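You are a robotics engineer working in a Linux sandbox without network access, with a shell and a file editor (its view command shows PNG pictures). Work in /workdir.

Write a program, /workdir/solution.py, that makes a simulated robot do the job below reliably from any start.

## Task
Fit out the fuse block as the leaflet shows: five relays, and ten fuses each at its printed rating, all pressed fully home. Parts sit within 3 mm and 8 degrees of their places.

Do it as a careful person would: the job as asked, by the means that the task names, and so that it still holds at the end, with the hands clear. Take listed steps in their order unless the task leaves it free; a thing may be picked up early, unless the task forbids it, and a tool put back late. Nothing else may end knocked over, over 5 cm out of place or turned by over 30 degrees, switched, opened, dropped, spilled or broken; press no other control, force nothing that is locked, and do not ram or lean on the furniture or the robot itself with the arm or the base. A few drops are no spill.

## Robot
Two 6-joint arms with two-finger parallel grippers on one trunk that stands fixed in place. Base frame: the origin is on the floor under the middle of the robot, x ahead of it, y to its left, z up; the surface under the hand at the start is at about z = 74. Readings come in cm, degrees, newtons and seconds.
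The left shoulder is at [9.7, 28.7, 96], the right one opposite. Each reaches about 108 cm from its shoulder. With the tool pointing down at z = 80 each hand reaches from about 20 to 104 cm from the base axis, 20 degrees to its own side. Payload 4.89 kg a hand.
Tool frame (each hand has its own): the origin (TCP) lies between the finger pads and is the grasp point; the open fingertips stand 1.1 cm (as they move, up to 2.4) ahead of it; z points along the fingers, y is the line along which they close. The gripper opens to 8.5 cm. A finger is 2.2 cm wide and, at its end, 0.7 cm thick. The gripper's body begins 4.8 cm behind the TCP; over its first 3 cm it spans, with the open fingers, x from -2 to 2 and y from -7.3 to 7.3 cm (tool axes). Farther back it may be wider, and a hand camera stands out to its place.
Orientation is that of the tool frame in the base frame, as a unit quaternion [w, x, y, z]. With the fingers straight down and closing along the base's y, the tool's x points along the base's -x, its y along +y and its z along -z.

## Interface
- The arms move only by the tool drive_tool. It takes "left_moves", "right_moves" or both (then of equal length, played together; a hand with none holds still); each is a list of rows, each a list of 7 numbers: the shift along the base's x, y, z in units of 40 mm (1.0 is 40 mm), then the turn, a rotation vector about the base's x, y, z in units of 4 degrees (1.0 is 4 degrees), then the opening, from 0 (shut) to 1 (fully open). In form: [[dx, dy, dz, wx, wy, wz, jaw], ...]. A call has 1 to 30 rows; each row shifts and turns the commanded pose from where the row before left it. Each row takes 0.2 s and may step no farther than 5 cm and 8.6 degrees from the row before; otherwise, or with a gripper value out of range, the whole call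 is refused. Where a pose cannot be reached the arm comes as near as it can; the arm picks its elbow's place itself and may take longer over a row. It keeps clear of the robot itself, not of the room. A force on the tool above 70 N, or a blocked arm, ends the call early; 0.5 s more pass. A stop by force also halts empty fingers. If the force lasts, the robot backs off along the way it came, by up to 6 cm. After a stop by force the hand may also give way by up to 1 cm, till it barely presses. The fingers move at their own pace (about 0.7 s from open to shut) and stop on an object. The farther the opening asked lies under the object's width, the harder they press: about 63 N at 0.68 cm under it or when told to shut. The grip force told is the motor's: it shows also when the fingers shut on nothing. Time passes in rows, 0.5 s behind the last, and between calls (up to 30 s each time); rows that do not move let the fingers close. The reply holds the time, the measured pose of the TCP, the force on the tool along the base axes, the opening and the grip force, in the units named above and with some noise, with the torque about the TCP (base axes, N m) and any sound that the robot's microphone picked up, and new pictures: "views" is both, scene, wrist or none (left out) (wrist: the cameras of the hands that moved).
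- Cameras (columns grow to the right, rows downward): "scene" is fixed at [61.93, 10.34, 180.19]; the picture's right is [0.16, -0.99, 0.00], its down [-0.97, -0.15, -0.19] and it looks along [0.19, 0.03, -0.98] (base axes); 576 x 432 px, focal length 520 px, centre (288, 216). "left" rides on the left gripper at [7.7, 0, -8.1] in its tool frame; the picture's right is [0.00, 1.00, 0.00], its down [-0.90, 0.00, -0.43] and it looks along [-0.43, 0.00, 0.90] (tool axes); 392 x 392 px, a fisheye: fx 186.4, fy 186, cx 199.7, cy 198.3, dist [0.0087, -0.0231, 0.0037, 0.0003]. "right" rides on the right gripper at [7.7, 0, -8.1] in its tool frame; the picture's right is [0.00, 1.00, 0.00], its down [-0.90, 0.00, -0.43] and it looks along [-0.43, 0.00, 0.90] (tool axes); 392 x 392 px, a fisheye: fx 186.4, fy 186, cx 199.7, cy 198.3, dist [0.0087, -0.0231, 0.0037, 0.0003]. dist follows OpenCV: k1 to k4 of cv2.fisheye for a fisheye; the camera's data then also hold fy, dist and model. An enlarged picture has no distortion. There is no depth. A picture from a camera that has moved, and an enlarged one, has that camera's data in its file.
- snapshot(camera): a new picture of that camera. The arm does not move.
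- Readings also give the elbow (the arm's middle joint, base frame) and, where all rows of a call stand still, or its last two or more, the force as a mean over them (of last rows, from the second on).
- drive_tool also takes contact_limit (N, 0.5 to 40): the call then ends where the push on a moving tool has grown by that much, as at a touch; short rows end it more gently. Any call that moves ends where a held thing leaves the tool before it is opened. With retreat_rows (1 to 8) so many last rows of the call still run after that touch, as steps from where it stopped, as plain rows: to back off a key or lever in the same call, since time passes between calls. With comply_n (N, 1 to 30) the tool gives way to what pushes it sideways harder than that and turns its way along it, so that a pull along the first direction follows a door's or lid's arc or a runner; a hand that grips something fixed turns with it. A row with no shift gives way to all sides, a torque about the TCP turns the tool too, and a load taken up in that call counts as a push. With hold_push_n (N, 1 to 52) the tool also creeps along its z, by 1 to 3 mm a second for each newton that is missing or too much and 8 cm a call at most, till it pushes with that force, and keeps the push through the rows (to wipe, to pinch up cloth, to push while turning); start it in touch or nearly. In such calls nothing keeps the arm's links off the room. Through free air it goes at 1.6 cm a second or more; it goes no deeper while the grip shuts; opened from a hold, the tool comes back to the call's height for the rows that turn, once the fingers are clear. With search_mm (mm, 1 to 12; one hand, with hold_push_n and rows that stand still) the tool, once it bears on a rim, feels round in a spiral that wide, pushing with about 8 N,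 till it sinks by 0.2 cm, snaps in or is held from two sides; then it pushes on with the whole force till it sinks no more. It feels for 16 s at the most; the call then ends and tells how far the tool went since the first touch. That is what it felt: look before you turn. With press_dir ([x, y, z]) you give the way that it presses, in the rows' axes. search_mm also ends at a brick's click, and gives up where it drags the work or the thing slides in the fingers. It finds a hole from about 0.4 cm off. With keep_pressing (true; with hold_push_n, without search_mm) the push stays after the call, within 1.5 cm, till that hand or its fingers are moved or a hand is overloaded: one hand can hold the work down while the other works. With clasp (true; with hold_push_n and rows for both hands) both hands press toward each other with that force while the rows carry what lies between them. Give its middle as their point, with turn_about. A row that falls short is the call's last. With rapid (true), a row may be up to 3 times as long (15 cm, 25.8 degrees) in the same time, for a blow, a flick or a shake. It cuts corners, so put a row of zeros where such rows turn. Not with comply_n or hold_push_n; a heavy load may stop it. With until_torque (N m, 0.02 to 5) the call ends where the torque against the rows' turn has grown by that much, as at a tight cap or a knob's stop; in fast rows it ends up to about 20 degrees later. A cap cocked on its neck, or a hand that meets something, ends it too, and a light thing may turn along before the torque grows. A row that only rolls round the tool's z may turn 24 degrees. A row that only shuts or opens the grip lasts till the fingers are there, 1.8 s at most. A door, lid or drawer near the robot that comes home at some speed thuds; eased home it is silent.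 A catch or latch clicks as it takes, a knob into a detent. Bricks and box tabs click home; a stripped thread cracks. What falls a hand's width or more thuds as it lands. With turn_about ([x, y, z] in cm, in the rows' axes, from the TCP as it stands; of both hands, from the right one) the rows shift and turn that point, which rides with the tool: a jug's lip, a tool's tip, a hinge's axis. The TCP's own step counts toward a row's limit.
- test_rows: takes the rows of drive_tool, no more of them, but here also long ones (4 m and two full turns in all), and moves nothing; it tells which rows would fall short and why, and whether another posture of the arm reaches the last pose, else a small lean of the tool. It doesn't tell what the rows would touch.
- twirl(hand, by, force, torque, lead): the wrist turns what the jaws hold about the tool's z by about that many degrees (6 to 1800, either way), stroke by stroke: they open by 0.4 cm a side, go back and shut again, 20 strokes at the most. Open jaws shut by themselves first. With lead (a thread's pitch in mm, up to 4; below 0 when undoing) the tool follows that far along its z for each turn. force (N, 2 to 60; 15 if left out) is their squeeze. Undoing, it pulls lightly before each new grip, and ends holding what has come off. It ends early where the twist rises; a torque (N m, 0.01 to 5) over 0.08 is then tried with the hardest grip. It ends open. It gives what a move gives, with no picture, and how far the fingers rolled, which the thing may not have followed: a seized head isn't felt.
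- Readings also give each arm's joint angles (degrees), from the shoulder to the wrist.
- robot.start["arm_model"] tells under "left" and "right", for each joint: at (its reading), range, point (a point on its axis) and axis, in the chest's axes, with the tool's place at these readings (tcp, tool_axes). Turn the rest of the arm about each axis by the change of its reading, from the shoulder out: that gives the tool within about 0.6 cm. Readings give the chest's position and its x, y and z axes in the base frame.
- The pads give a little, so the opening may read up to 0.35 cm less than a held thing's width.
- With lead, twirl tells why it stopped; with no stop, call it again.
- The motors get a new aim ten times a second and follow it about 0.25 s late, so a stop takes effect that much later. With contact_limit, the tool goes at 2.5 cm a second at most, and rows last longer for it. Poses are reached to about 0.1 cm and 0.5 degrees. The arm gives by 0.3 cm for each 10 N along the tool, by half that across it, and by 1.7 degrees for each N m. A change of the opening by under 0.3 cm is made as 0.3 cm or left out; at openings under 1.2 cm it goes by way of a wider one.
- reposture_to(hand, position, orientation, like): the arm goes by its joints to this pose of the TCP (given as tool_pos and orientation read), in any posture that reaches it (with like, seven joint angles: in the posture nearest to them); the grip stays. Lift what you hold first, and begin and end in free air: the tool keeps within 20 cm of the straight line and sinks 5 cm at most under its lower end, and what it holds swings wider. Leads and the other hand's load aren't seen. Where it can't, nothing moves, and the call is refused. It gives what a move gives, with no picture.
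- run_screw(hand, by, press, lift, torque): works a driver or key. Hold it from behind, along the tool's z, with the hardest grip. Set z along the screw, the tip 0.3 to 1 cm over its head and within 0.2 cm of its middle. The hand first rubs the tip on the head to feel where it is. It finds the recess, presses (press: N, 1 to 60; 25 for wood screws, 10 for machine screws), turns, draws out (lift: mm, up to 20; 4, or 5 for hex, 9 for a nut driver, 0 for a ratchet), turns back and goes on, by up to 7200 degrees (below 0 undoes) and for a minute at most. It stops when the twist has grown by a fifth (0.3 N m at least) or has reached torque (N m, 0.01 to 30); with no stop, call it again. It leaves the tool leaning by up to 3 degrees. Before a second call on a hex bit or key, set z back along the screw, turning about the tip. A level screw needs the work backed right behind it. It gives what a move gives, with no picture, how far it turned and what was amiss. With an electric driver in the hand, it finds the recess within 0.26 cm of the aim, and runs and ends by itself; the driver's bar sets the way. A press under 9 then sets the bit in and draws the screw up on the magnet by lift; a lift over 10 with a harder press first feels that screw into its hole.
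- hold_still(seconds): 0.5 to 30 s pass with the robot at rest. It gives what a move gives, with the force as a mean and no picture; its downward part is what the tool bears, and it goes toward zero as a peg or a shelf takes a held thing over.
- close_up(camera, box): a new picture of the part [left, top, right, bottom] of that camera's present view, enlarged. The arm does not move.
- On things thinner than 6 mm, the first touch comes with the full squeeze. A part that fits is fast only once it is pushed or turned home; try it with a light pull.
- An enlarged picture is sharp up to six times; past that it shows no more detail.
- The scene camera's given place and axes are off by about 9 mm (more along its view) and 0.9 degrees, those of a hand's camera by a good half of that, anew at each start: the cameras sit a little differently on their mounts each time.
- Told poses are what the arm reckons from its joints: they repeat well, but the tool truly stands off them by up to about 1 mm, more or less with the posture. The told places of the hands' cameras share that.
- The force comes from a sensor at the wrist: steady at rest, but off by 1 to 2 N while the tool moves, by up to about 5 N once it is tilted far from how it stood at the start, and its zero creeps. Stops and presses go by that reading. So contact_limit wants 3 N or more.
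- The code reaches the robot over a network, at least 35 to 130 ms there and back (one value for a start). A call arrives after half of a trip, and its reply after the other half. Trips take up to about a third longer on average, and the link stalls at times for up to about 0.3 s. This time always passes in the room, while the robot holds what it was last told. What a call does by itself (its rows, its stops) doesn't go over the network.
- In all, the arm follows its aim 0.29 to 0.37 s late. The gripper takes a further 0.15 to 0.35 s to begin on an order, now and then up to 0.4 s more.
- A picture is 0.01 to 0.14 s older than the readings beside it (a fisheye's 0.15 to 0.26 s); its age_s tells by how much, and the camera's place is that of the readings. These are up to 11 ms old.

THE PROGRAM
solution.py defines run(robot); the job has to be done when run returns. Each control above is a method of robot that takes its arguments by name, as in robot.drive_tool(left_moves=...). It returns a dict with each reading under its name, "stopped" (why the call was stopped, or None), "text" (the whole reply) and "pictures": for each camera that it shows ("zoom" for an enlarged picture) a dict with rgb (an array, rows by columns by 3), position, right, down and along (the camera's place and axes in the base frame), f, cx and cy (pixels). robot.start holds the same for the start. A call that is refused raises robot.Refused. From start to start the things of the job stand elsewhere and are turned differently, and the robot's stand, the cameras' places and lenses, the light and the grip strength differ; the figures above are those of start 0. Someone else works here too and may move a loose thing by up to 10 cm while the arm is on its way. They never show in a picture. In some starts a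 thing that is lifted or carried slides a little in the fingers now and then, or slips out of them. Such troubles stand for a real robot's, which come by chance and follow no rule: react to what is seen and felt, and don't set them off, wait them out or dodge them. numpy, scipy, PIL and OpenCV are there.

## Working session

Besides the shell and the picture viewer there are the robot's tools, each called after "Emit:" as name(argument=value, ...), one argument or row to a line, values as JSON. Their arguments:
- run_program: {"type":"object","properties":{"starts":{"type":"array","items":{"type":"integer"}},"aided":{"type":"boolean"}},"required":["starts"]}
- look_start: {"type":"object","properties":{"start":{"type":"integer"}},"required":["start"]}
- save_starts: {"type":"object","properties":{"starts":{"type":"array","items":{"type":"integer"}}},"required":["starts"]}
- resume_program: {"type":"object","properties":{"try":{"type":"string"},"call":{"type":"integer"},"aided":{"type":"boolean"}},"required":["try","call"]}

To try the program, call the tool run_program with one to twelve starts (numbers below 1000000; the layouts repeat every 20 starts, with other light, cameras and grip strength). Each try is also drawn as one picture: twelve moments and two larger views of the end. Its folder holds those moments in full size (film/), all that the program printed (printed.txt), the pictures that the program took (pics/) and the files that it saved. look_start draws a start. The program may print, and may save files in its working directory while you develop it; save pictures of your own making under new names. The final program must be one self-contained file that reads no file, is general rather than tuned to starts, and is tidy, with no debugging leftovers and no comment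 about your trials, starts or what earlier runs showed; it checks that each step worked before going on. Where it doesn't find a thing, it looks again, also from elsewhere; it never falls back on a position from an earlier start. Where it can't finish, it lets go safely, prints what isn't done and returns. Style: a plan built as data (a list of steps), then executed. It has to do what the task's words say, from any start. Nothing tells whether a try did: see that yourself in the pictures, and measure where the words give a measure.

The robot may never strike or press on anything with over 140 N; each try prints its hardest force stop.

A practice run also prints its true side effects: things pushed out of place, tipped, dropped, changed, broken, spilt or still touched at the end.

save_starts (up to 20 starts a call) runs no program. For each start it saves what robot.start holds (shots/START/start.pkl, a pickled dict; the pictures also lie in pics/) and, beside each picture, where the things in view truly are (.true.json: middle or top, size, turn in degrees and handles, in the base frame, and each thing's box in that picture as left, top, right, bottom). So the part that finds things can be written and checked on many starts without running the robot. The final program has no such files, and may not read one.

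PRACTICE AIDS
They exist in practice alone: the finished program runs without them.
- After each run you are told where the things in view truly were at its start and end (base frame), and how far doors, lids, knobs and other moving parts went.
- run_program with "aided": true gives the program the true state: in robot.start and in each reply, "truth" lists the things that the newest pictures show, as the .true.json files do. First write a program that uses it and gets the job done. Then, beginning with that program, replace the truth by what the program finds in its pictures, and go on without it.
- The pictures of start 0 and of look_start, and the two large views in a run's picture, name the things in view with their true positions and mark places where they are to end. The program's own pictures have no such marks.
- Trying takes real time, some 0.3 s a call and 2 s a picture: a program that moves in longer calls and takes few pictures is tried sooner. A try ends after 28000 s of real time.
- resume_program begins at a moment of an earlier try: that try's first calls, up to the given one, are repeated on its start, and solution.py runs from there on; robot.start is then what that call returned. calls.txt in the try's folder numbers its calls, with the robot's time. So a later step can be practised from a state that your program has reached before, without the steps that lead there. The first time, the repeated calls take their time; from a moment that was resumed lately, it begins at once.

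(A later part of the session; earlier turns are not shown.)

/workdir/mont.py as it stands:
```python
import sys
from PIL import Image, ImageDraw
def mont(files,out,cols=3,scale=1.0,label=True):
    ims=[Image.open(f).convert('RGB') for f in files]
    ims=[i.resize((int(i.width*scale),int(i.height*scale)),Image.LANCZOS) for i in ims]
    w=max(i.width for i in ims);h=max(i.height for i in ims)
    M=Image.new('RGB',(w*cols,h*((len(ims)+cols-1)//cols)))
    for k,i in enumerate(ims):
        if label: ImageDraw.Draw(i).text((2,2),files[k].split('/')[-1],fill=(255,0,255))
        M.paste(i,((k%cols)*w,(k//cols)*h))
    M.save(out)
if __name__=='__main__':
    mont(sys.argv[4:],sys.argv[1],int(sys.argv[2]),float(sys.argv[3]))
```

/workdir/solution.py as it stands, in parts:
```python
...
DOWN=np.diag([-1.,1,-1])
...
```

View /workdir/v/a.png

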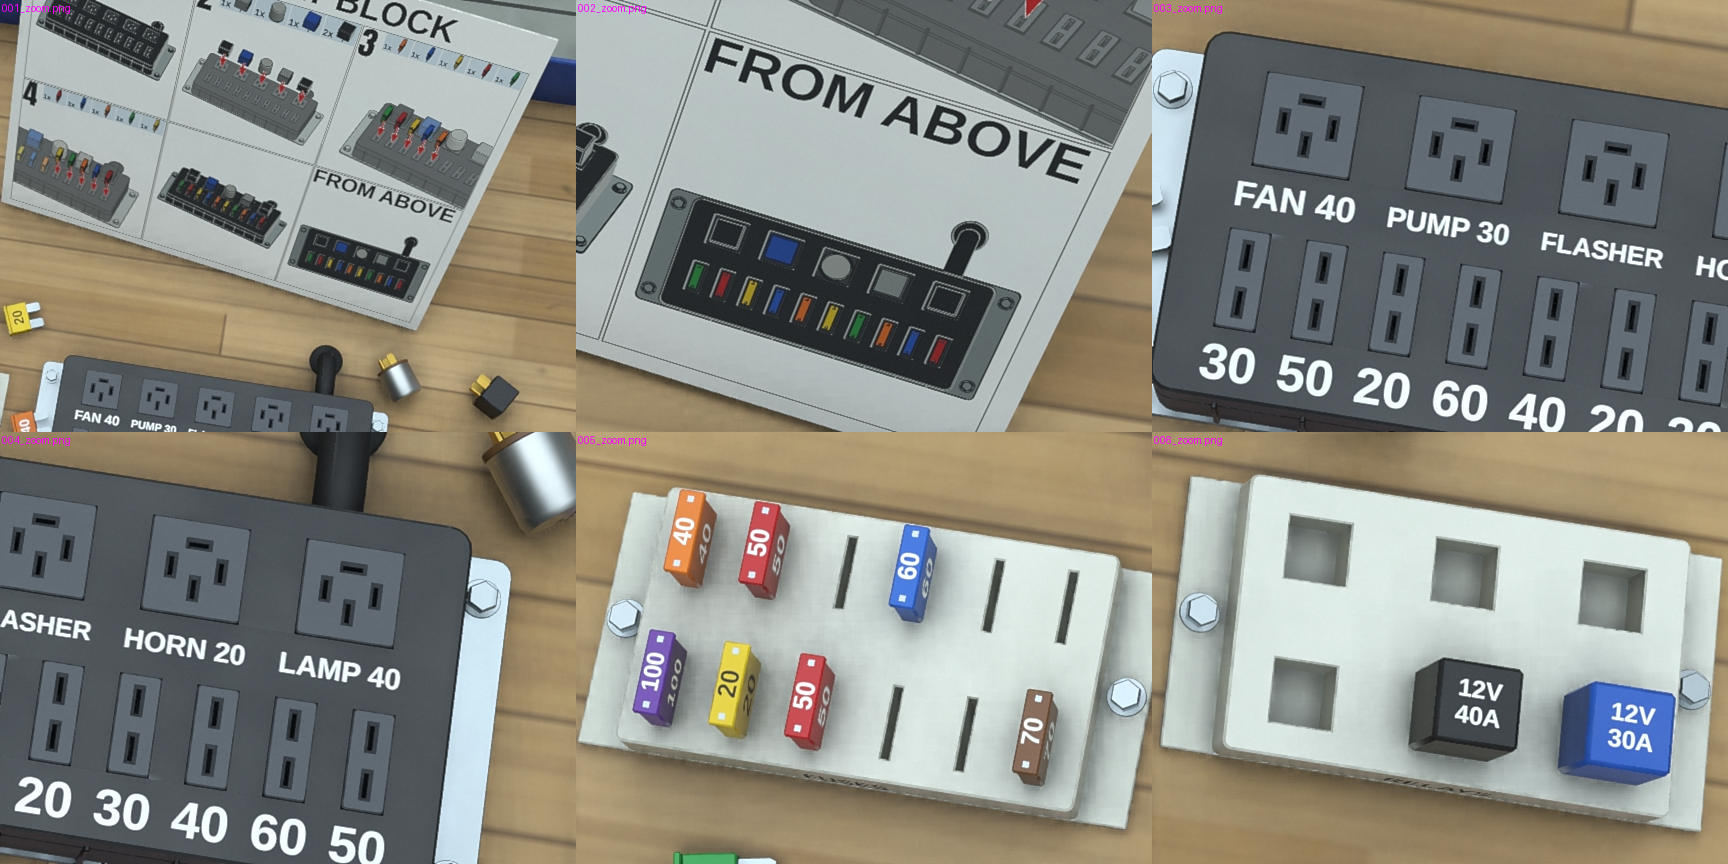

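View /workdir/v/b.png

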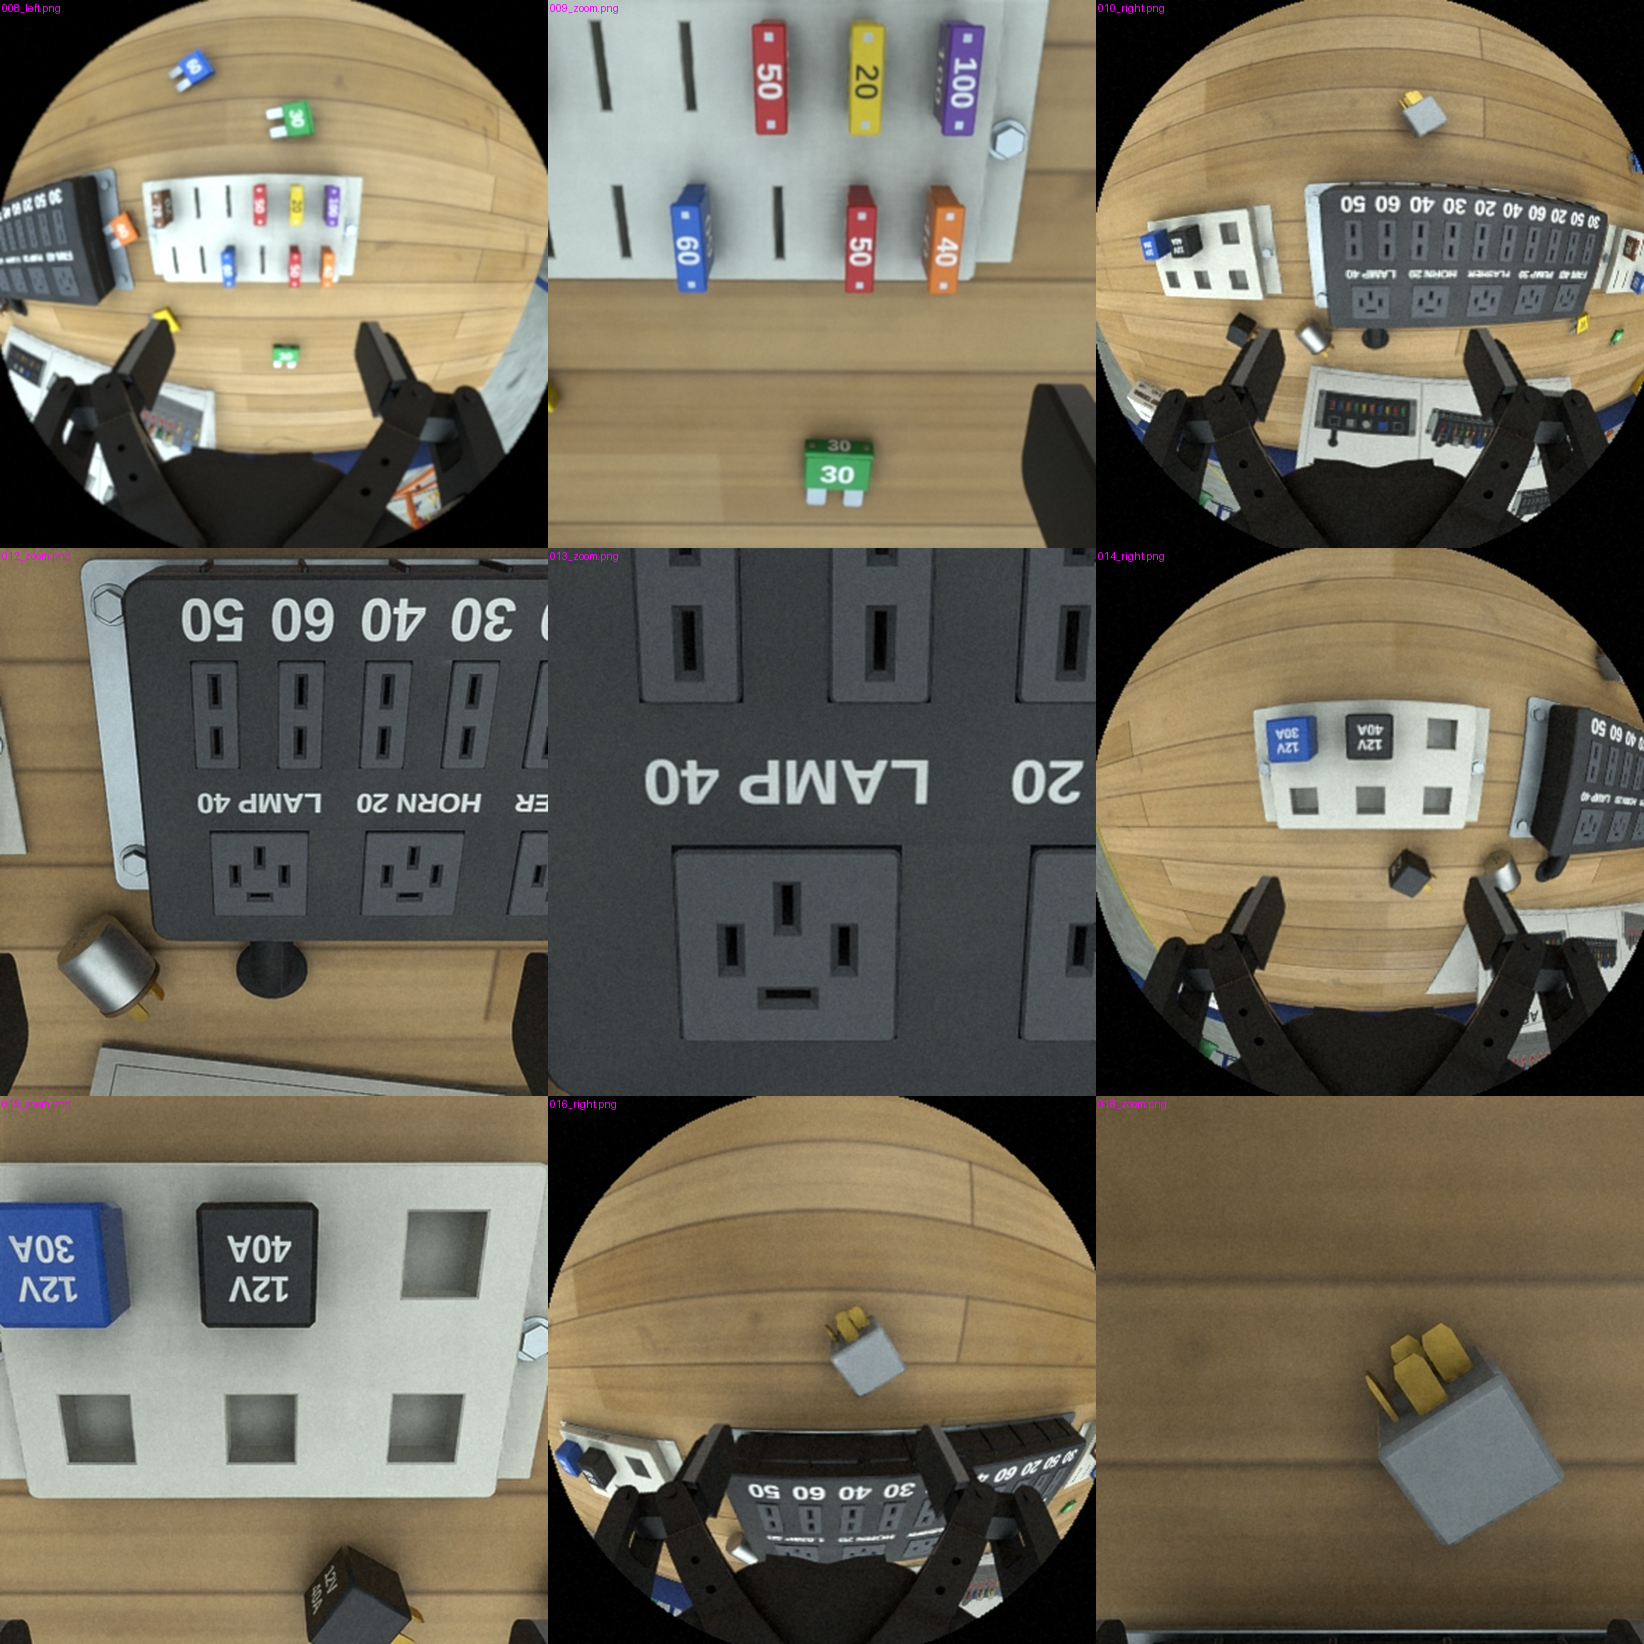

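```bash
cd /workdir; mkdir -p src
cat > src/kin.py <<'EOF'
import time

import cv2
import numpy as np
from scipy.spatial.transform import Rotation

# ---------------------------------------------------------------- poses (4x4, cm)

EX, EY, EZ = np.eye(3)


def unit(v):
    v = np.asarray(v, float)
    return v / np.linalg.norm(v)


def rot(axis, degrees):
    return cv2.Rodrigues(unit(axis) * np.radians(degrees))[0]


def pose(R=None, p=(0, 0, 0)):
    T = np.eye(4)
    if R is not None:
        T[:3, :3] = R
    T[:3, 3] = p
    return T


def inv(T):
    return pose(T[:3, :3].T, -T[:3, :3].T @ T[:3, 3])


def apply(T, points):
    return np.asarray(points, float) @ T[:3, :3].T + T[:3, 3]


def shifted(T, d):
    return pose(T[:3, :3], T[:3, 3] + d)


def twist(v):
    """The pose of a shift (cm) and a rotation vector (rad)."""
    return pose(cv2.Rodrigues(np.asarray(v[3:6], float))[0], v[:3])


def rotvec(R):
    return Rotation.from_matrix(R).as_rotvec()


def gap(A, B):
    """Distance (cm) and angle (degrees) between two poses."""
    return np.linalg.norm(A[:3, 3] - B[:3, 3]), np.degrees(np.linalg.norm(rotvec(A[:3, :3] @ B[:3, :3].T)))


def wrap(a):
    return (a + 180.0) % 360.0 - 180.0


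# ---------------------------------------------------------------- arm kinematics

class Kinematics:
    """One six-joint arm, from the robot's own description."""

    def __init__(self, start, side):
        model = start["arm_model"][side]
        chest = pose(np.array(start["chest axes"]).T, start["chest position"])
        self.used = [i for i, a in enumerate(model["axis"]) if np.linalg.norm(a) > 0.5]
        self.at = np.array(model["at"])[self.used]
        self.limits = np.array(model["range"])[self.used]
        self.point = apply(chest, np.array(model["point"])[self.used])
        self.axis = np.array([unit(chest[:3, :3] @ model["axis"][i]) for i in self.used])
        axes = Rotation.from_matrix(np.array(model["tool_axes"]).T).as_matrix()
        self.home = chest @ pose(axes, model["tcp"])

    def chain(self, q):
        """The tool's pose, and each joint's point and axis."""
        T = np.eye(4)
        points, axes = np.empty((6, 3)), np.empty((6, 3))
        for i in range(6):
            points[i] = T[:3, :3] @ self.point[i] + T[:3, 3]
            axes[i] = T[:3, :3] @ self.axis[i]
            R = cv2.Rodrigues(self.axis[i] * np.radians(q[i] - self.at[i]))[0]
            T = T @ pose(R, self.point[i] - R @ self.point[i])
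        return T @ self.home, points, axes

    def fk(self, q):
        return self.chain(q)[0]
EOF
cat > t_kin.py <<'EOF'
import sys,pickle; sys.path.insert(0,'src')
from kin import *
np.set_printoptions(precision=3,suppress=True)
for k in (0,7):
  s=pickle.load(open(f'shots/{k}/start.pkl','rb'))
  for side in ('left','right'):
    K=Kinematics(s,side)
    T,p,a=K.chain(np.array([0,0,0,0,90,0.]))
    print(side);print(T);print(np.c_[p,a])
    T,p,a=K.chain(np.array([0,0,90,90,90,0.]))
    print(T[:3])
s=pickle.load(open(f'shots/0/start.pkl','rb'))
print(Kinematics(s,'left').fk([-5.3, 51.6, 53.2, 104.7, 90.0, -5.3]),[88.05, 36.13, 88.1])
print(Kinematics(s,'right').fk([19.2, 54.1, 61.3, 115.4, 90.0, 19.2]),[77.02, -3.12, 79.93])
EOF
python3 t_kin.py
```

```text
left
[[ -1.      0.      0.     15.994]
 [  0.      1.      0.     28.604]
 [ -0.      0.     -1.    153.497]
 [  0.      0.      0.      1.   ]]
[[  5.99   42.     96.      0.      0.     -1.   ]
 [  5.991  28.196  96.      0.      1.      0.   ]
 [  5.986  41.304 138.503   0.      1.      0.   ]
 [  5.994  41.298 177.703  -0.     -1.     -0.   ]
 [  5.999  28.603 177.703   1.     -0.      0.   ]
 [ 15.999  28.597 167.707  -0.     -0.      1.   ]]
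[[ -1.      0.      0.     55.186]
 [  0.      1.      0.     28.601]
 [ -0.      0.     -1.    114.29 ]]
right
[[ -1.     -0.     -0.     15.999]
 [ -0.      1.      0.    -28.602]
 [  0.      0.     -1.    153.49 ]
 [  0.      0.      0.      1.   ]]
[[  5.99  -42.     96.      0.      0.      1.   ]
 [  5.992 -28.197  96.     -0.      1.      0.   ]
 [  5.996 -41.306 138.501  -0.      1.      0.   ]
 [  6.006 -41.302 177.699   0.     -1.      0.   ]
 [  6.01  -28.603 177.699  -1.     -0.      0.   ]
 [ 16.008 -28.602 167.7    -0.      0.     -1.   ]]
[[ -1.     -0.     -0.     55.187]
 [ -0.      1.      0.    -28.599]
 [  0.      0.     -1.    114.282]]
left
[[ -1.     -0.      0.     15.987]
 [ -0.      1.     -0.     28.599]
 [ -0.     -0.     -1.    153.506]
 [  0.      0.      0.      1.   ]]
[[  5.99   42.     96.      0.      0.     -1.   ]
 [  5.991  28.196  96.     -0.      1.      0.   ]
 [  5.989  41.299 138.501  -0.      1.      0.   ]
 [  5.993  41.3   177.706   0.     -1.     -0.   ]
 [  5.989  28.598 177.706   1.      0.      0.   ]
 [ 15.987  28.597 167.716  -0.      0.      1.   ]]
[[ -1.     -0.      0.     55.187]
 [ -0.      1.     -0.     28.603]
 [ -0.     -0.     -1.    114.298]]
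right
[[ -1.      0.      0.     15.982]
 [  0.      1.      0.    -28.6  ]
 [ -0.      0.     -1.    153.497]
 [  0.      0.      0.      1.   ]]
[[  5.99  -42.     96.      0.      0.      1.   ]
 [  5.99  -28.202  96.     -0.      1.      0.   ]
 [  5.989 -41.301 138.498  -0.      1.     -0.   ]
 [  5.986 -41.3   177.7     0.     -1.      0.   ]
 [  5.984 -28.604 177.7    -1.     -0.      0.   ]
 [ 15.987 -28.601 167.697   0.      0.     -1.   ]]
[[ -1.      0.      0.     55.187]
 [  0.      1.      0.    -28.598]
 [ -0.      0.     -1.    114.298]]
[[-1.     0.    -0.002 88.044]
 [ 0.     1.    -0.    36.154]
 [ 0.002 -0.    -1.    88.162]
 [ 0.     0.     0.     1.   ]] [88.05, 36.13, 88.1]
[[-1.    -0.    -0.    76.971]
 [-0.     1.     0.    -3.087]
 [ 0.     0.    -1.    79.887]
 [ 0.     0.     0.     1.   ]] [77.02, -3.12, 79.93]
```

```bash
cd /workdir; python3 - <<'EOF'
import re
s=open('src/kin.py').read()
s=s[:s.index('class Kinematics')]
s+='''class Kinematics:
    """One six-joint arm (three parallel middle joints), sized from the robot's own description."""

    def __init__(self, start, side):
        model = start["arm_model"][side]
        chest = pose(np.array(start["chest axes"]).T, start["chest position"])
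        self.used = [i for i, a in enumerate(model["axis"]) if np.linalg.norm(a) > 0.5]
        self.limits = np.array(model["range"])[self.used]
        point = apply(chest, np.array(model["point"])[self.used])
        lateral = unit(chest[:3, :3] @ model["axis"][self.used[1]])
        tool_z = unit(chest[:3, :3] @ model["tool_axes"][2])
        tcp = apply(chest, model["tcp"])
        wrist_axis = unit(chest[:3, :3] @ model["axis"][self.used[4]])

        def across(d):
            return np.linalg.norm(d - lateral * (d @ lateral))

        self.mirror = np.array([1.0, 1.0 if side == "right" else -1.0, 1.0])
        self.base = point[0]
        self.upper, self.fore = across(point[2] - point[1]), across(point[3] - point[2])
        self.offset = abs((point[4] - point[0]) @ lateral)
        self.wrist = abs((tcp - point[4]) @ wrist_axis)
        self.hand = (tcp - point[4]) @ tool_z

    def fk(self, q):
        """Tool poses (n, 4, 4) for joint angles (n, 6)."""
        q = np.radians(np.atleast_2d(q))
        pitch = q[:, 1] + q[:, 2] - q[:, 3]
        swing = Rotation.from_euler("z", q[:, :1]).as_matrix()
        R = swing @ Rotation.from_euler("YXZ", np.c_[pitch, np.pi / 2 - q[:, 4], -q[:, 5]]).as_matrix() @ DOWN
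        R = R * self.mirror[:, None] * self.mirror
        T = np.tile(np.eye(4), (len(q), 1, 1))
        T[:, :3, :3] = R
        T[:, :3, 3] = self.joints(np.degrees(q))[:, -1] + self.hand * R[:, :, 2]
        return T

    def joints(self, q):
        """Elbow, first, second and third wrist joint (n, 4, 3)."""
        q = np.radians(np.atleast_2d(q))
        a, b, pitch = q[:, 1], q[:, 1] + q[:, 2], q[:, 1] + q[:, 2] - q[:, 3]
        zero = np.zeros(len(q))
        elbow = self.upper * np.c_[np.sin(a), zero, np.cos(a)]
        first = elbow + self.fore * np.c_[np.sin(b), zero, np.cos(b)]
        second = first + self.offset * EY
        third = second + self.wrist * np.c_[np.cos(pitch), zero, -np.sin(pitch)]
        swing = Rotation.from_euler("z", q[:, :1]).as_matrix()
        local = np.stack([elbow, first, second, third], 1)
        return self.base + np.einsum("nij,nkj->nki", swing, local) * self.mirror

    def ik(self, T):
        """Elbow-up joint angles (n, 6) for tool poses, and how far each stays from the arm's limits (degrees)."""
        T = np.asarray(T).reshape(-1, 4, 4)
        R = T[:, :3, :3] * self.mirror[:, None] * self.mirror
        w = (T[:, :3, 3] - self.hand * T[:, :3, 2] - self.base) * self.mirror
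        radius = np.maximum(np.hypot(w[:, 0], w[:, 1]), self.offset + 1e-3)
        swing = np.arctan2(w[:, 1], w[:, 0]) - np.arcsin(self.offset / radius)
        M = Rotation.from_euler("z", -swing[:, None]).as_matrix() @ R @ DOWN
        pitch = np.arctan2(M[:, 0, 2], M[:, 2, 2])
        lean = np.arcsin(np.clip(-M[:, 1, 2], -1, 1))
        roll = np.arctan2(M[:, 1, 0], M[:, 1, 1])
        r = np.sqrt(radius ** 2 - self.offset ** 2) - self.wrist * np.cos(pitch)
        h = w[:, 2] + self.wrist * np.sin(pitch)
        bend = np.arccos(np.clip((r * r + h * h - self.upper ** 2 - self.fore ** 2) / (2 * self.upper * self.fore), -1, 1))
        lift = np.arctan2(r, h) - np.arctan2(self.fore * np.sin(bend), self.upper + self.fore * np.cos(bend))
        q = np.degrees(np.c_[swing, lift, bend, lift + bend - pitch, np.pi / 2 - lean, -roll])
        room = np.minimum(q - self.limits[:, 0], self.limits[:, 1] - q).min(1)
        return q, np.minimum(room, 75.0 - np.abs(q[:, 4] - 90.0))
'''
s=s.replace("EX, EY, EZ = np.eye(3)\n","EX, EY, EZ = np.eye(3)\nDOWN = np.diag([-1.0, 1.0, -1.0])\n")
open('src/kin.py','w').write(s)
EOF
cat > t_kin.py <<'EOF'
import sys,pickle; sys.path.insert(0,'src')
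from kin import *
np.set_printoptions(precision=3,suppress=True,linewidth=200)
for k in (0,7,3,9):
  s=pickle.load(open(f'shots/{k}/start.pkl','rb'))
  for side in ('left','right'):
    K=Kinematics(s,side)
    q=np.array(s['arm_model'][side]['at'])[K.used]
    T=K.fk(q)[0]
    c=s['pictures'][side]; C=pose(np.c_[c['right'],c['down'],c['along']],c['position'])
    X=inv(T)@C
    print(K.upper,K.fore,K.offset,K.wrist,K.hand, T[:3,3]-s[side+'_tool_pos'], X[:3,3],np.degrees(rotvec(X[:3,:3])), c['f'],c['cx'],c['cy'],c['dist'])
    qq=np.array([20,40,60,80,60,100.]); print(K.ik(K.fk(qq)), K.joints(q)[0,0]-s[side+'_elbow'])
EOF
python3 t_kin.py
```

```text
42.50333560447685 39.19954291377135 13.397072579199683 9.995225800478098 24.20588035070019 [-0.022  0.011 -0.014] [ 7.678 -0.046 -8.286] [-19.977 -19.834  88.462] 186.4 199.7 198.3 [ 0.009 -0.023  0.004  0.   ]
(array([[ 20.,  40.,  60.,  80.,  60., 100.]]), array([45.])) [-0.161  0.702 -0.032]
42.50094854805889 39.19788747446199 13.396814530482148 9.996185742865839 24.206450317421826 [-0.008 -0.006  0.003] [ 7.687 -0.089 -8.282] [-19.94  -19.844  88.44 ] 186.4 199.7 198.3 [ 0.009 -0.023  0.004  0.   ]
(array([[ 20.,  40.,  60.,  80.,  60., 100.]]), array([45.])) [ 0.266 -0.667 -0.009]
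42.50137788989413 39.204370910674264 13.401844350914734 9.995003784998195 24.200879394978028 [-0.007 -0.005 -0.017] [ 7.673 -0.022 -8.287] [-20.004 -19.975  88.323] 186.4 199.7 198.3 [ 0.009 -0.023  0.004  0.   ]
(array([[ 20.,  40.,  60.,  80.,  60., 100.]]), array([45.])) [-0.051  0.67   0.   ]
42.49758729599201 39.20204585212265 13.396369538793955 9.998278305950024 24.202515427870612 [ 0.004  0.004 -0.013] [ 7.685 -0.118 -8.292] [-20.039 -19.963  88.346] 186.4 199.7 198.3 [ 0.009 -0.023  0.004  0.   ]
(array([[ 20.,  40.,  60.,  80.,  60., 100.]]), array([45.])) [ 0.172 -0.702  0.04 ]
42.504173856844396 39.20314845174324 13.401812408502847 9.99393970939158 24.202786612432735 [ 0.01  -0.013  0.011] [ 7.68  -0.061 -8.298] [-19.965 -20.012  88.405] 186.4 199.7 198.3 [ 0.009 -0.023  0.004  0.   ]
(array([[ 20.,  40.,  60.,  80.,  60., 100.]]), array([45.])) [ 0.009  0.66  -0.04 ]
42.501378432903515 39.199614053461936 13.400152466045045 10.001180059953926 24.20884775791153 [ 0.016 -0.005  0.009] [ 7.696 -0.116 -8.311] [-19.959 -20.007  88.39 ] 186.4 199.7 198.3 [ 0.009 -0.023  0.004  0.   ]
(array([[ 20.,  40.,  60.,  80.,  60., 100.]]), array([45.])) [ 0.124 -0.667 -0.02 ]
42.502863938855754 39.20490493536243 13.395959948221423 10.003701262735499 24.200988878995044 [ 0.017  0.005 -0.028] [ 7.696 -0.054 -8.269] [-19.923 -19.985  88.361] 186.4 199.7 198.3 [ 0.009 -0.023  0.004  0.   ]
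(array([[ 20.,  40.,  60.,  80.,  60., 100.]]), array([45.])) [-0.058  0.715  0.019]
42.50034692501346 39.204011229711725 13.396833894917947 9.996627903410918 24.200049429966736 [ 0.021  0.005 -0.007] [ 7.705 -0.119 -8.293] [-19.9   -19.986  88.37 ] 186.4 199.7 198.3 [ 0.009 -0.023  0.004  0.   ]
(array([[ 20.,  40.,  60.,  80.,  60., 100.]]), array([45.])) [ 0.195 -0.645  0.039]
```

```bash
cd /workdir; cat > src/dev.py <<'EOF'
"""development helpers (not part of the final program)"""
import pickle, os
from kin import *
np.set_printoptions(precision=3,suppress=True,linewidth=200)
def quat2R(q): return Rotation.from_quat([q[1],q[2],q[3],q[0]]).as_matrix()
class Rec:
    def __init__(s,robot):
        s.robot=robot; s.start=robot.start; s.Refused=robot.Refused; s.log=[]; s.last=robot.start
    def __getattr__(s,n):
        f=getattr(s.robot,n)
        def g(**kw):
            r=f(**kw); s.log.append((n,kw,r))
            if 'left_tool_pos' in r: s.last=r
            return r
        return g
    def save(s):
        pickle.dump((s.start,s.log),open('log.pkl','wb'))
def fish_px(c,P):
    d=np.asarray(P,float)-c['position']; x,y,z=d@c['right'],d@c['down'],d@c['along']
    if c.get('model')!='fisheye': return np.array([c['cx']+c['f']*x/z,c['cy']+c['f']*y/z])
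    r=np.hypot(x,y); t=np.arctan2(r,z); k=c['dist']; td=t*(1+k[0]*t**2+k[1]*t**4+k[2]*t**6+k[3]*t**8)
    return np.array([c['cx']+c['f']*td*x/max(r,1e-9),c['cy']+c['fy']*td*y/max(r,1e-9)])
class H:
    def __init__(s,rb,side):
        s.rb=rb; s.side=side; s.K=Kinematics(rb.start,side); s.jaw=1.0
        s.c0=rb.start['pictures'].get(side)
        s.X=pose(np.c_[[0,1,0],[-.9037,0,-.4282],[-.4282,0,.9037]],[7.69,-.08,-8.29])
    @property
    def T(s): r=s.rb.last; return pose(quat2R(r[s.side+'_orientation']),r[s.side+'_tool_pos'])
    @property
    def q(s): return np.array(s.rb.last[s.side+'_joint angles'])[s.K.used]
    def rows(s,Ts,T0=None):
        T0=s.T if T0 is None else T0; out=[]
        for T in Ts:
            out.append(list((T[:3,3]-T0[:3,3])/4)+list(np.degrees(rotvec(T[:3,:3]@T0[:3,:3].T))/4)+[s.jaw]); T0=T
        return out
    def send(s,rows,**kw):
        for i in range(0,len(rows),30):
            r=s.rb.drive_tool(**{s.side+'_moves':[[float(x) for x in row] for row in rows[i:i+30]]},**kw)
            if r['stopped']: print('STOP',r['stopped']); break
        return r
    def line(s,T,step=3.5,still=0,**kw):
        T0=s.T; d,a=gap(T,T0); n=int(max(1,np.ceil(d/step),np.ceil(a/7))); w=rotvec(T[:3,:3]@T0[:3,:3].T)
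        Ts=[pose(cv2.Rodrigues(w*i/n)[0]@T0[:3,:3],T0[:3,3]+(T[:3,3]-T0[:3,3])*i/n) for i in range(1,n+1)]+[T]*still
        return s.send(s.rows(Ts),**kw)
    def go(s,T,still=1,**kw):
        q1,room=s.K.ik(T); assert room[0]>1,(q1,room)
        q0=s.q
        for n in range(1,200):
            Ts=s.K.fk(q0+(q1[0]-q0)*np.linspace(0,1,n+1)[:,None])
            g=np.array([gap(a,b) for a,b in zip(Ts[1:],Ts[:-1])])
            if g[:,0].max()<4 and g[:,1].max()<7.5: break
        Ts=list(Ts[1:-1])+[T]*(1+still)
        return s.send(s.rows(Ts),**kw)
    def grip(s,w,n=1):
        s.jaw=float(np.clip(w/8.5,0,1)); return s.send([[0]*6+[s.jaw]]*n)
    def zoom(s,P,half):
        C=s.T@s.X; c=dict(s.c0,position=C[:3,3],right=C[:3,0],down=C[:3,1],along=C[:3,2])
        u=fish_px(c,P); h=max(33,half/np.linalg.norm(np.asarray(P)-C[:3,3])*186)
        box=[int(round(x)) for x in np.clip([u[0]-h,u[1]-h,u[0]+h,u[1]+h],0,392)]
        return s.rb.close_up(camera=s.side,box=box)['pictures']['zoom']
    def aim(s,R,P,dist,off=10):
        """tool pose of orientation R whose camera sees P at dist, off degrees toward the fingers"""
        d=R@rot(EY,-(25.35+off))@EZ
        return pose(R,np.asarray(P)-dist*d-R@s.X[:3,3])
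    def show(s,tag,T=None):
        r=s.rb.last; e='' if T is None else ('err',s.T[:3,3]-T[:3,3],np.degrees(rotvec(s.T[:3,:3]@T[:3,:3].T)))
        print(tag,r['clock'],s.T[:3,3],'F',r[s.side+'_force'],'M',r[s.side+'_torque'],'w',r[s.side+'_width'],r[s.side+'_gripper_force'],*e,r['stopped'] or '')
EOF
cat > solution.py <<'EOF'
import sys; sys.path.insert(0,'/workdir/src')
from dev import *
def run(robot):
    rb=Rec(robot); L=H(rb,'left'); R=H(rb,'right')
    B=np.array([86,5,78.])
    # motion behaviour
    T=pose(DOWN,[70,30,95]); L.go(T,still=0); L.show('go',T)
    rb.hold_still(seconds=0.5); L.show('wait',T)
    rb.hold_still(seconds=2); L.show('wait',T)
    L.send([[0]*6+[1]]); L.show('zero',T)
    L.send([[0]*6+[1]]); L.show('zero',T)
    for i in range(3): L.line(T); L.show('corr',T)
    for d in (0.01,0.02,0.05,0.1,0.3):
        T0=L.T; T1=shifted(T0,[d,d,0]); L.line(T1); L.show('step%s'%d,T1)
    L.go(pose(DOWN,[60,50,100]))
    for h,o in ((R,L),(L,R)):
        sg=1 if h is R else -1
        for yaw,tx,ty,dist,dy in [(0,0,0,22,0),(0,0,0,20,-7),(0,0,-15,20,7),(50,0,0,22,-3),(-50,0,-10,22,-3),(100,0,-15,22,-3),(-100,0,-15,22,-3),(0,25,-10,22,0),(0,-25,-20,22,0),(0,0,-30,22,0),(0,0,15,22,-4),(150,0,-25,22,-3),(0,0,0,32,0)]:
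            Rm=rot(EY,ty)@rot(EX,tx*sg)@rot(EZ,yaw*sg)@DOWN; P=B+[0,dy*sg,0]
            T=h.aim(Rm,P,dist,0)
            if h.K.ik(T)[1][0]<5: print('skip',yaw,tx,ty,h.K.ik(T)); continue
            h.go(T); h.show('v%d'%len(rb.log),T); h.zoom(P,8)
        h.go(pose(DOWN,[60,-45*sg,100]))
    rb.save()
EOF
```

```text
(no output)
```

Emit:
run_program(
  starts=[0],
)

```text
start 0: the program ran to its end; ended at 110 s after 62 calls; force stops 0; side effects: none; picture: runs/003_start0/film.png
truly, at the start (base frame, cm): green fuse middle [101.3, 37.6, 74.4], turned -3.0 degrees; red fuse middle [84.0, 35.5, 76.2], turned -90.0 degrees; yellow fuse middle [96.8, 24.1, 74.4], turned -67.0 degrees; blue fuse middle [72.3, 29.4, 74.4], turned -61.0 degrees; orange fuse middle [89.0, 40.7, 76.2], turned -90.0 degrees; yellow fuse middle [84.0, 38.1, 76.2], turned -90.0 degrees; green fuse middle [77.4, 37.7, 74.4], turned -79.0 degrees; orange fuse middle [86.3, 21.5, 74.7], turned 90.0 degrees; blue fuse middle [89.0, 32.9, 76.2], turned -90.0 degrees; red fuse middle [89.0, 38.1, 76.2], turned -90.0 degrees; black relay middle [96.1, -20.4, 75.4], turned 59.0 degrees; blue relay middle [84.0, -29.2, 76.5], turned -90.0 degrees; round flasher relay middle [96.3, -11.6, 75.5], turned -145.0 degrees; grey relay middle [73.7, -1.4, 75.4], turned -145.0 degrees; black relay middle [84.0, -24.2, 76.5], turned -90.0 degrees; purple fuse middle [84.0, 40.7, 76.2], turned -90.0 degrees
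truly, at the end (base frame, cm): green fuse middle [101.3, 37.6, 74.4], turned -3.0 degrees; red fuse middle [84.0, 35.5, 76.2], turned -90.0 degrees; yellow fuse middle [96.8, 24.1, 74.4], turned -67.0 degrees; blue fuse middle [72.3, 29.4, 74.4], turned -61.0 degrees; orange fuse middle [89.0, 40.7, 76.2], turned -90.0 degrees; yellow fuse middle [84.0, 38.1, 76.2], turned -90.0 degrees; green fuse middle [77.4, 37.7, 74.4], turned -79.0 degrees; orange fuse middle [86.3, 21.5, 74.7], turned 90.0 degrees; blue fuse middle [89.0, 32.9, 76.2], turned -90.0 degrees; red fuse middle [89.0, 38.1, 76.2], turned -90.0 degrees; black relay middle [96.1, -20.4, 75.4], turned 59.0 degrees; blue relay middle [84.0, -29.2, 76.5], turned -90.0 degrees; round flasher relay middle [96.3, -11.6, 75.5], turned -145.0 degrees; grey relay middle [73.7, -1.4, 75.4], turned -145.0 degrees; black relay middle [84.0, -24.2, 76.5], turned -90.0 degrees; purple fuse middle [84.0, 40.7, 76.2], turned -90.0 degrees
 [0.6, 0.4, 0.0] M [-0.06, 0.09, 0.0] w 8.53 0.0 err [-0.026 -0.039  0.005] [-0.167  0.167  0.078] 
v27 43.5 [82.49  0.14 88.07] F [1.6, 0.3, 0.8] M [-0.06, 0.16, 0.06] w 8.53 0.0 err [ 0.023 -0.034 -0.009] [ 0.398  0.144 -0.035] 
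v29 46.1 [80.79 10.05 87.3 ] F [0.3, 1.4, -0.5] M [-0.23, 0.06, -0.05] w 8.53 0.0 err [-0.004  0.079  0.051] [-0.233 -0.148  0.062] 
v31 47.9 [78.7   5.   87.18] F [0.9, 1.2, -0.1] M [-0.14, 0.08, -0.07] w 8.53 0.0 err [-0.007 -0.08   0.006] [ 0.03  -0.018 -0.111] 
skip 0 0 15 (array([[18.298, 77.375,  0.   , 63.101, 85.339, 17.714]]), array([-2.]))
v33 53.1 [82.43  1.09 89.1 ] F [1.1, 1.6, -0.2] M [-0.21, 0.13, -0.09] w 8.53 0.1 err [ 0.008  0.024 -0.022] [-0.235 -0.299  0.138] 
v35 58.3 [79.92  5.08 98.62] F [0.5, 0.7, -0.7] M [-0.1, 0.07, -0.01] w 8.53 0.0 err [-0.069  0.    -0.009] [ 0.229  0.    -0.344] 
v38 66.8 [84.3   5.05 89.52] F [0.5, 0.8, 0.0] M [-0.1, 0.07, 0.01] w 8.53 0.1 err [ 0.029 -0.03  -0.072] [0.344 0.229 0.   ] 
v40 68.2 [85.12 12.15 87.85] F [0.2, -0.3, 0.1] M [0.05, 0.02, 0.01] w 8.53 0.0 err [-0.007  0.07   0.066] [-0.344  0.     0.   ] 
v42 70.0 [82.6  -1.99 87.24] F [1.0, 0.5, -0.4] M [-0.06, 0.15, -0.01] w 8.53 0.1 err [-0.024 -0.07   0.015] [ 0.326 -0.061  0.159] 
v44 72.5 [85.03  9.46 89.63] F [0.2, -0.5, -0.1] M [0.08, 0.01, 0.01] w 8.53 0.0 err [0.08  0.084 0.038] [-0.408 -0.062  0.098] 
v46 76.3 [82.72  6.7  89.21] F [1.0, 0.1, -0.2] M [-0.01, 0.16, 0.0] w 8.53 0.0 err [-0.112 -0.027 -0.002] [ 0.004  0.252 -0.16 ] 
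v48 81.3 [83.4   9.63 89.29] F [1.2, -0.1, -0.2] M [0.02, 0.16, 0.01] w 8.53 0.1 err [ 0.034 -0.059 -0.005] [ 0.186  0.131 -0.128] 
v50 87.7 [83.2   6.21 89.25] F [1.2, 0.3, 0.2] M [-0.04, 0.19, 0.01] w 8.53 0.1 err [-0.014 -0.073 -0.004] [-0.035  0.157  0.222] 
v52 91.5 [82.48  9.95 88.12] F [0.2, 0.8, -0.6] M [-0.12, 0.02, -0.03] w 8.53 0.0 err [ 0.001 -0.021  0.108] [ 0.088 -0.127 -0.097] 
v54 94.1 [80.78  0.21 87.27] F [2.6, -0.3, 0.5] M [0.03, 0.35, 0.17] w 8.53 0.1 err [ 0.01   0.036 -0.042] [-0.031 -0.096  0.144] 
v56 95.9 [78.69  5.05 87.14] F [2.6, 0.1, 0.3] M [0.01, 0.36, 0.0] w 8.53 0.0 err [-0.017 -0.03  -0.034] [-0.081  0.204 -0.14 ] 
skip 0 0 15 (array([[12.365, 76.735,  0.   , 62.067, 86.823, 11.956]]), array([-2.]))
v58 101.1 [82.52  8.78 89.17] F [1.7, 0.3, 0.0] M [-0.04, 0.23, -0.02] w 8.53 0.1 err [ 0.025 -0.015  0.015] [0.02  0.386 0.011] 
v60 106.3 [79.95  5.15 98.64] F [1.0, 0.5, -0.5] M [-0.04, 0.14, 0.0] w 8.53 0.1 err [-0.039  0.07   0.011] [0.    0.    0.229]
```

```bash
cd /workdir; head -14 runs/003_start0/printed.txt | cut -c1-170; ls runs/003_start0/pics/*zoom.png | wc -l; python3 mont.py v/a.png 6 0.7 $(ls runs/003_start0/pics/*zoom.png | head -12)
```

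```text
go 1.9 [70.   30.02 94.99] F [1.0, -0.1, 0.4] M [0.01, 0.14, 0.01] w 8.53 0.0 err [ 0.    0.02 -0.01] [0.115 0.229 0.   ] 
wait 3.0 [69.99 30.03 94.97] F [0.5, -0.1, 0.3] M [0.01, 0.07, 0.01] w 8.53 0.1 err [-0.01  0.03 -0.03] [0.    0.115 0.   ] 
wait 5.5 [69.99 30.03 94.97] F [0.2, 0.2, 0.1] M [-0.02, 0.03, 0.01] w 8.53 0.0 err [-0.01  0.03 -0.03] [0.    0.115 0.   ] 
zero 6.5 [69.99 30.03 94.97] F [0.1, 0.1, 0.3] M [0.0, 0.02, 0.01] w 8.53 0.1 err [-0.01  0.03 -0.03] [0.    0.115 0.   ] 
zero 7.4 [69.99 30.03 94.97] F [0.3, 0.4, 0.2] M [-0.04, 0.05, 0.01] w 8.53 0.0 err [-0.01  0.03 -0.03] [0.    0.115 0.   ] 
corr 8.3 [70.   30.01 95.05] F [0.4, 0.2, -0.1] M [-0.01, 0.05, 0.01] w 8.53 0.0 err [0.   0.01 0.05] [0.    0.115 0.   ] 
corr 9.2 [69.98 29.99 94.95] F [0.4, 0.0, 0.2] M [0.01, 0.06, 0.0] w 8.53 0.0 err [-0.02 -0.01 -0.05] [ 0.115 -0.344  0.   ] 
corr 10.1 [70.01 29.99 94.99] F [-0.3, -0.2, -0.1] M [0.03, -0.04, 0.0] w 8.53 0.1 err [ 0.01 -0.01 -0.01] [0.    0.115 0.   ] 
step0.01 11.0 [70.   29.98 94.98] F [0.4, 0.4, -0.1] M [-0.04, 0.05, 0.0] w 8.53 0.0 err [-0.02 -0.02 -0.01] [0. 0. 0.] 
step0.02 11.9 [70.08 30.01 94.97] F [0.3, 0.2, 0.2] M [-0.03, 0.05, 0.0] w 8.53 0.0 err [ 0.06  0.01 -0.01] [0. 0. 0.] 
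step0.05 12.8 [70.08 30.01 94.98] F [0.6, 0.1, 0.2] M [-0.01, 0.1, 0.0] w 8.53 0.0 err [-0.05 -0.05  0.01] [0. 0. 0.] 
step0.1 13.7 [70.17 30.13 94.98] F [0.0, -0.1, 0.1] M [0.02, -0.01, 0.01] w 8.53 0.0 err [-0.01  0.02  0.  ] [0. 0. 0.] 
step0.3 14.6 [70.5 30.5 95. ] F [0.3, -0.3, 0.1] M [0.04, 0.04, 0.01] w 8.53 0.0 err [0.03 0.07 0.02] [0.    0.115 0.   ] 
skip 0 0 0 (array([[22.59 , 77.512,  0.   , 77.512, 90.   , 22.59 ]]), array([-2.]))
23
```

View /workdir/v/a.png

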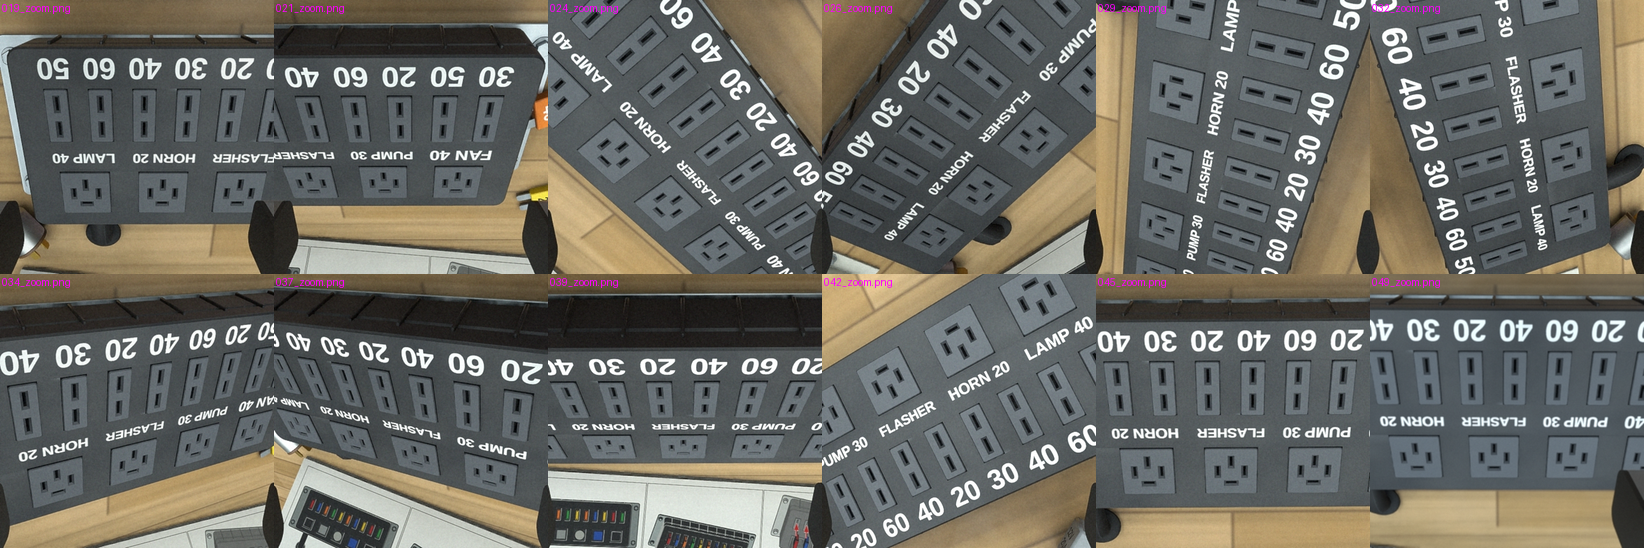

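```bash
cd /workdir; cat > ba.py <<'EOF'
import sys,pickle; sys.path.insert(0,'src')
from dev import *
from scipy.optimize import least_squares
def Cof(c): 
    R=np.c_[c['right'],c['down'],c['along']]; U,_,V=np.linalg.svd(R); return pose(U@V,c['position'])
def proj(c,C,P):
    p=apply(inv(C),P); return np.stack([c['cx']+c['f']*p[...,0]/p[...,2],c['cy']+c['f']*p[...,1]/p[...,2]],-1)
def ortho(c,C,z,x0,x1,y0,y1,res):
    xs=np.arange(x1,x0,-res); ys=np.arange(y1,y0,-res)
    P=np.stack(np.broadcast_arrays(xs[:,None],ys[None,:],z),-1)
    u=proj(c,C,P).astype(np.float32)+PIX
    return cv2.remap(c['rgb'],u[...,0],u[...,1],cv2.INTER_CUBIC)
PIX=np.float32(-0.5)
def zooms(run):
    start,log=pickle.load(open(f'runs/{run}/log.pkl','rb'))
    return start,[(kw['camera'],r['pictures']['zoom']) for n,kw,r in log if n=='close_up']
if __name__=='__main__':
    start,Z=zooms('003_start0')
    res=0.03; box=(78,94,-12,22); z=77.6
    O=[cv2.cvtColor(ortho(c,Cof(c),z,*box,res),cv2.COLOR_RGB2GRAY) for s,c in Z]
    sift=cv2.SIFT_create()
    F=[sift.detectAndCompute(o,cv2.erode((o>0).astype(np.uint8),np.ones((15,15)))) for o in O]
    M=[]
    for i in range(len(Z)):
        for j in range(i):
            a=np.array([k.pt for k in F[i][0]]);b=np.array([k.pt for k in F[j][0]])
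            D=np.linalg.norm(F[i][1][:,None]-F[j][1][None],axis=2)+1e4*(np.linalg.norm(a[:,None]-b[None],axis=2)>1.5/res)
            k=D.argmin(1); g=D.min(1)<150
            a=a[g];b=b[k[g]]
            bright=O[i][a[:,1].astype(int),a[:,0].astype(int)]
            txt=cv2.dilate(O[i],np.ones((9,9)))[a[:,1].astype(int),a[:,0].astype(int)]>190
            a=a[txt];b=b[txt]
            if len(a)<12: continue
            Hm,inl=cv2.findHomography(a,b,cv2.RANSAC,1.0); inl=inl[:,0]>0
            if inl.sum()<12: continue
            a=a[inl];b=b[inl]; sel=np.random.permutation(len(a))[:30]
            w=lambda p:np.c_[box[1]-p[:,1]*res,box[3]-p[:,0]*res,np.full(len(p),z)]
            M.append((i,j,apply(inv(Cof(Z[i][1])),w(a[sel])),apply(inv(Cof(Z[j][1])),w(b[sel]))))
    print(len(M))
    n=len(Z)
    def cams(x): return [pose(None,x[13+6*i:16+6*i])@(lambda C:pose(cv2.Rodrigues(x[16+6*i:19+6*i])[0]@C[:3,:3],C[:3,3]))(Cof(c)@twist(x[:6] if s=='left' else x[6:12])) for i,(s,c) in enumerate(Z)]
    def hit(C,d,z): d=d@C[:3,:3].T; return C[:3,3]+d*((z-C[2,3])/d[:,2:])
    def f(x):
        C=cams(x); e=[(hit(C[i],a,x[12])-hit(C[j],b,x[12]))[:,:2].ravel()/0.03 for i,j,a,b in M]
        return np.concatenate(e+[(x[13:].reshape(n,6)/[.04,.04,.04,.001,.001,.001]).ravel()])
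    x=np.zeros(13+6*n); x[12]=z
    r=least_squares(f,x,loss='soft_l1',x_scale='jac',max_nfev=15); x=r.x
    print('rms',np.median(np.abs(r.fun))*.03,'z',x[12]); 
    for k in (0,6): print(x[k:k+3],np.degrees(x[k+3:k+6]))
    print(np.c_[x[13:].reshape(n,6)[:,:3],np.degrees(x[13:].reshape(n,6)[:,3:])])
    pickle.dump((x,cams(x)),open('v/ba0.pkl','wb'))
EOF
time python3 ba.py
```

```text
221
rms 0.017100405967548915 z 77.69251726321195
[0.184 0.021 0.232] [-0.076  0.431 -0.158]
[ 0.008 -0.084  0.223] [0.196 0.024 0.001]
[[-0.072 -0.207 -0.218 -0.438  0.219 -0.075]
 [-0.152  0.061 -0.153  0.173  0.296  0.187]
 [-0.083 -0.267 -0.199 -0.443  0.234 -0.053]
 [-0.033 -0.022 -0.133 -0.007  0.144 -0.015]
 [-0.029 -0.474 -0.192 -0.491  0.067  0.1  ]
 [ 0.081 -0.052 -0.117 -0.032 -0.195  0.087]
 [-0.14  -0.176 -0.156 -0.332  0.263  0.062]
 [-0.409  0.054 -0.074  0.243  0.221  0.264]
 [-0.222 -0.052 -0.315 -0.131  0.166 -0.121]
 [ 0.032 -0.353 -0.09  -0.677 -0.089  0.048]
 [-0.076 -0.049 -0.008 -0.089  0.093 -0.051]
 [ 0.101  0.091  0.002  0.213 -0.193  0.353]
 [ 0.075  0.282  0.039  0.571 -0.177  0.47 ]
 [ 0.035 -0.009  0.008 -0.101 -0.051  0.049]
 [ 0.242  0.07   0.01   0.105 -0.556  0.462]
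 [-0.11   0.073 -0.067  0.162  0.22   0.43 ]
 [ 0.225 -0.113  0.108 -0.202 -0.53   0.199]
 [-0.133 -0.11  -0.08  -0.202  0.332  0.294]
 [ 0.027  0.262 -0.061  0.425 -0.016  0.393]
 [-0.019 -0.012  0.021 -0.081 -0.063  0.077]
 [-0.084  0.121 -0.019  0.177  0.007  0.338]
 [ 0.068 -0.276 -0.027 -0.498 -0.169  0.132]
 [ 0.091  0.066  0.255  0.114 -0.165  0.281]]
real	0m42.422s
user	0m32.877s
sys	0m11.332s
```

```bash
cd /workdir; cat > t.py <<'EOF'
from ba import *
start,Z=zooms('003_start0'); x,C=pickle.load(open('v/ba0.pkl','rb'))
res=0.02; box=(78,94,-12,22)
O=np.array([ortho(c,C[i],x[12],*box,res) for i,(s,c) in enumerate(Z)]).astype(np.float32)
O[O.sum(-1)==0]=np.nan
m=np.nan_to_num(np.nanmedian(O[[0,1,2,3,4,5,6,7,9,10]],0)).astype(np.uint8)
for X in range(78,95): cv2.putText(m,str(X),(2,int((94-X)/res)),0,.4,(255,0,255)); cv2.line(m,(20,int((94-X)/res)),(40,int((94-X)/res)),(255,0,255))
for Y in range(-12,23): cv2.putText(m,str(Y),(int((22-Y)/res),12),0,.4,(255,0,255)); cv2.line(m,(int((22-Y)/res),0),(int((22-Y)/res),30),(255,0,255))
cv2.imwrite('v/a.png',m[...,::-1])
EOF
python3 t.py 2>/dev/null
```

```text
(no output)
```

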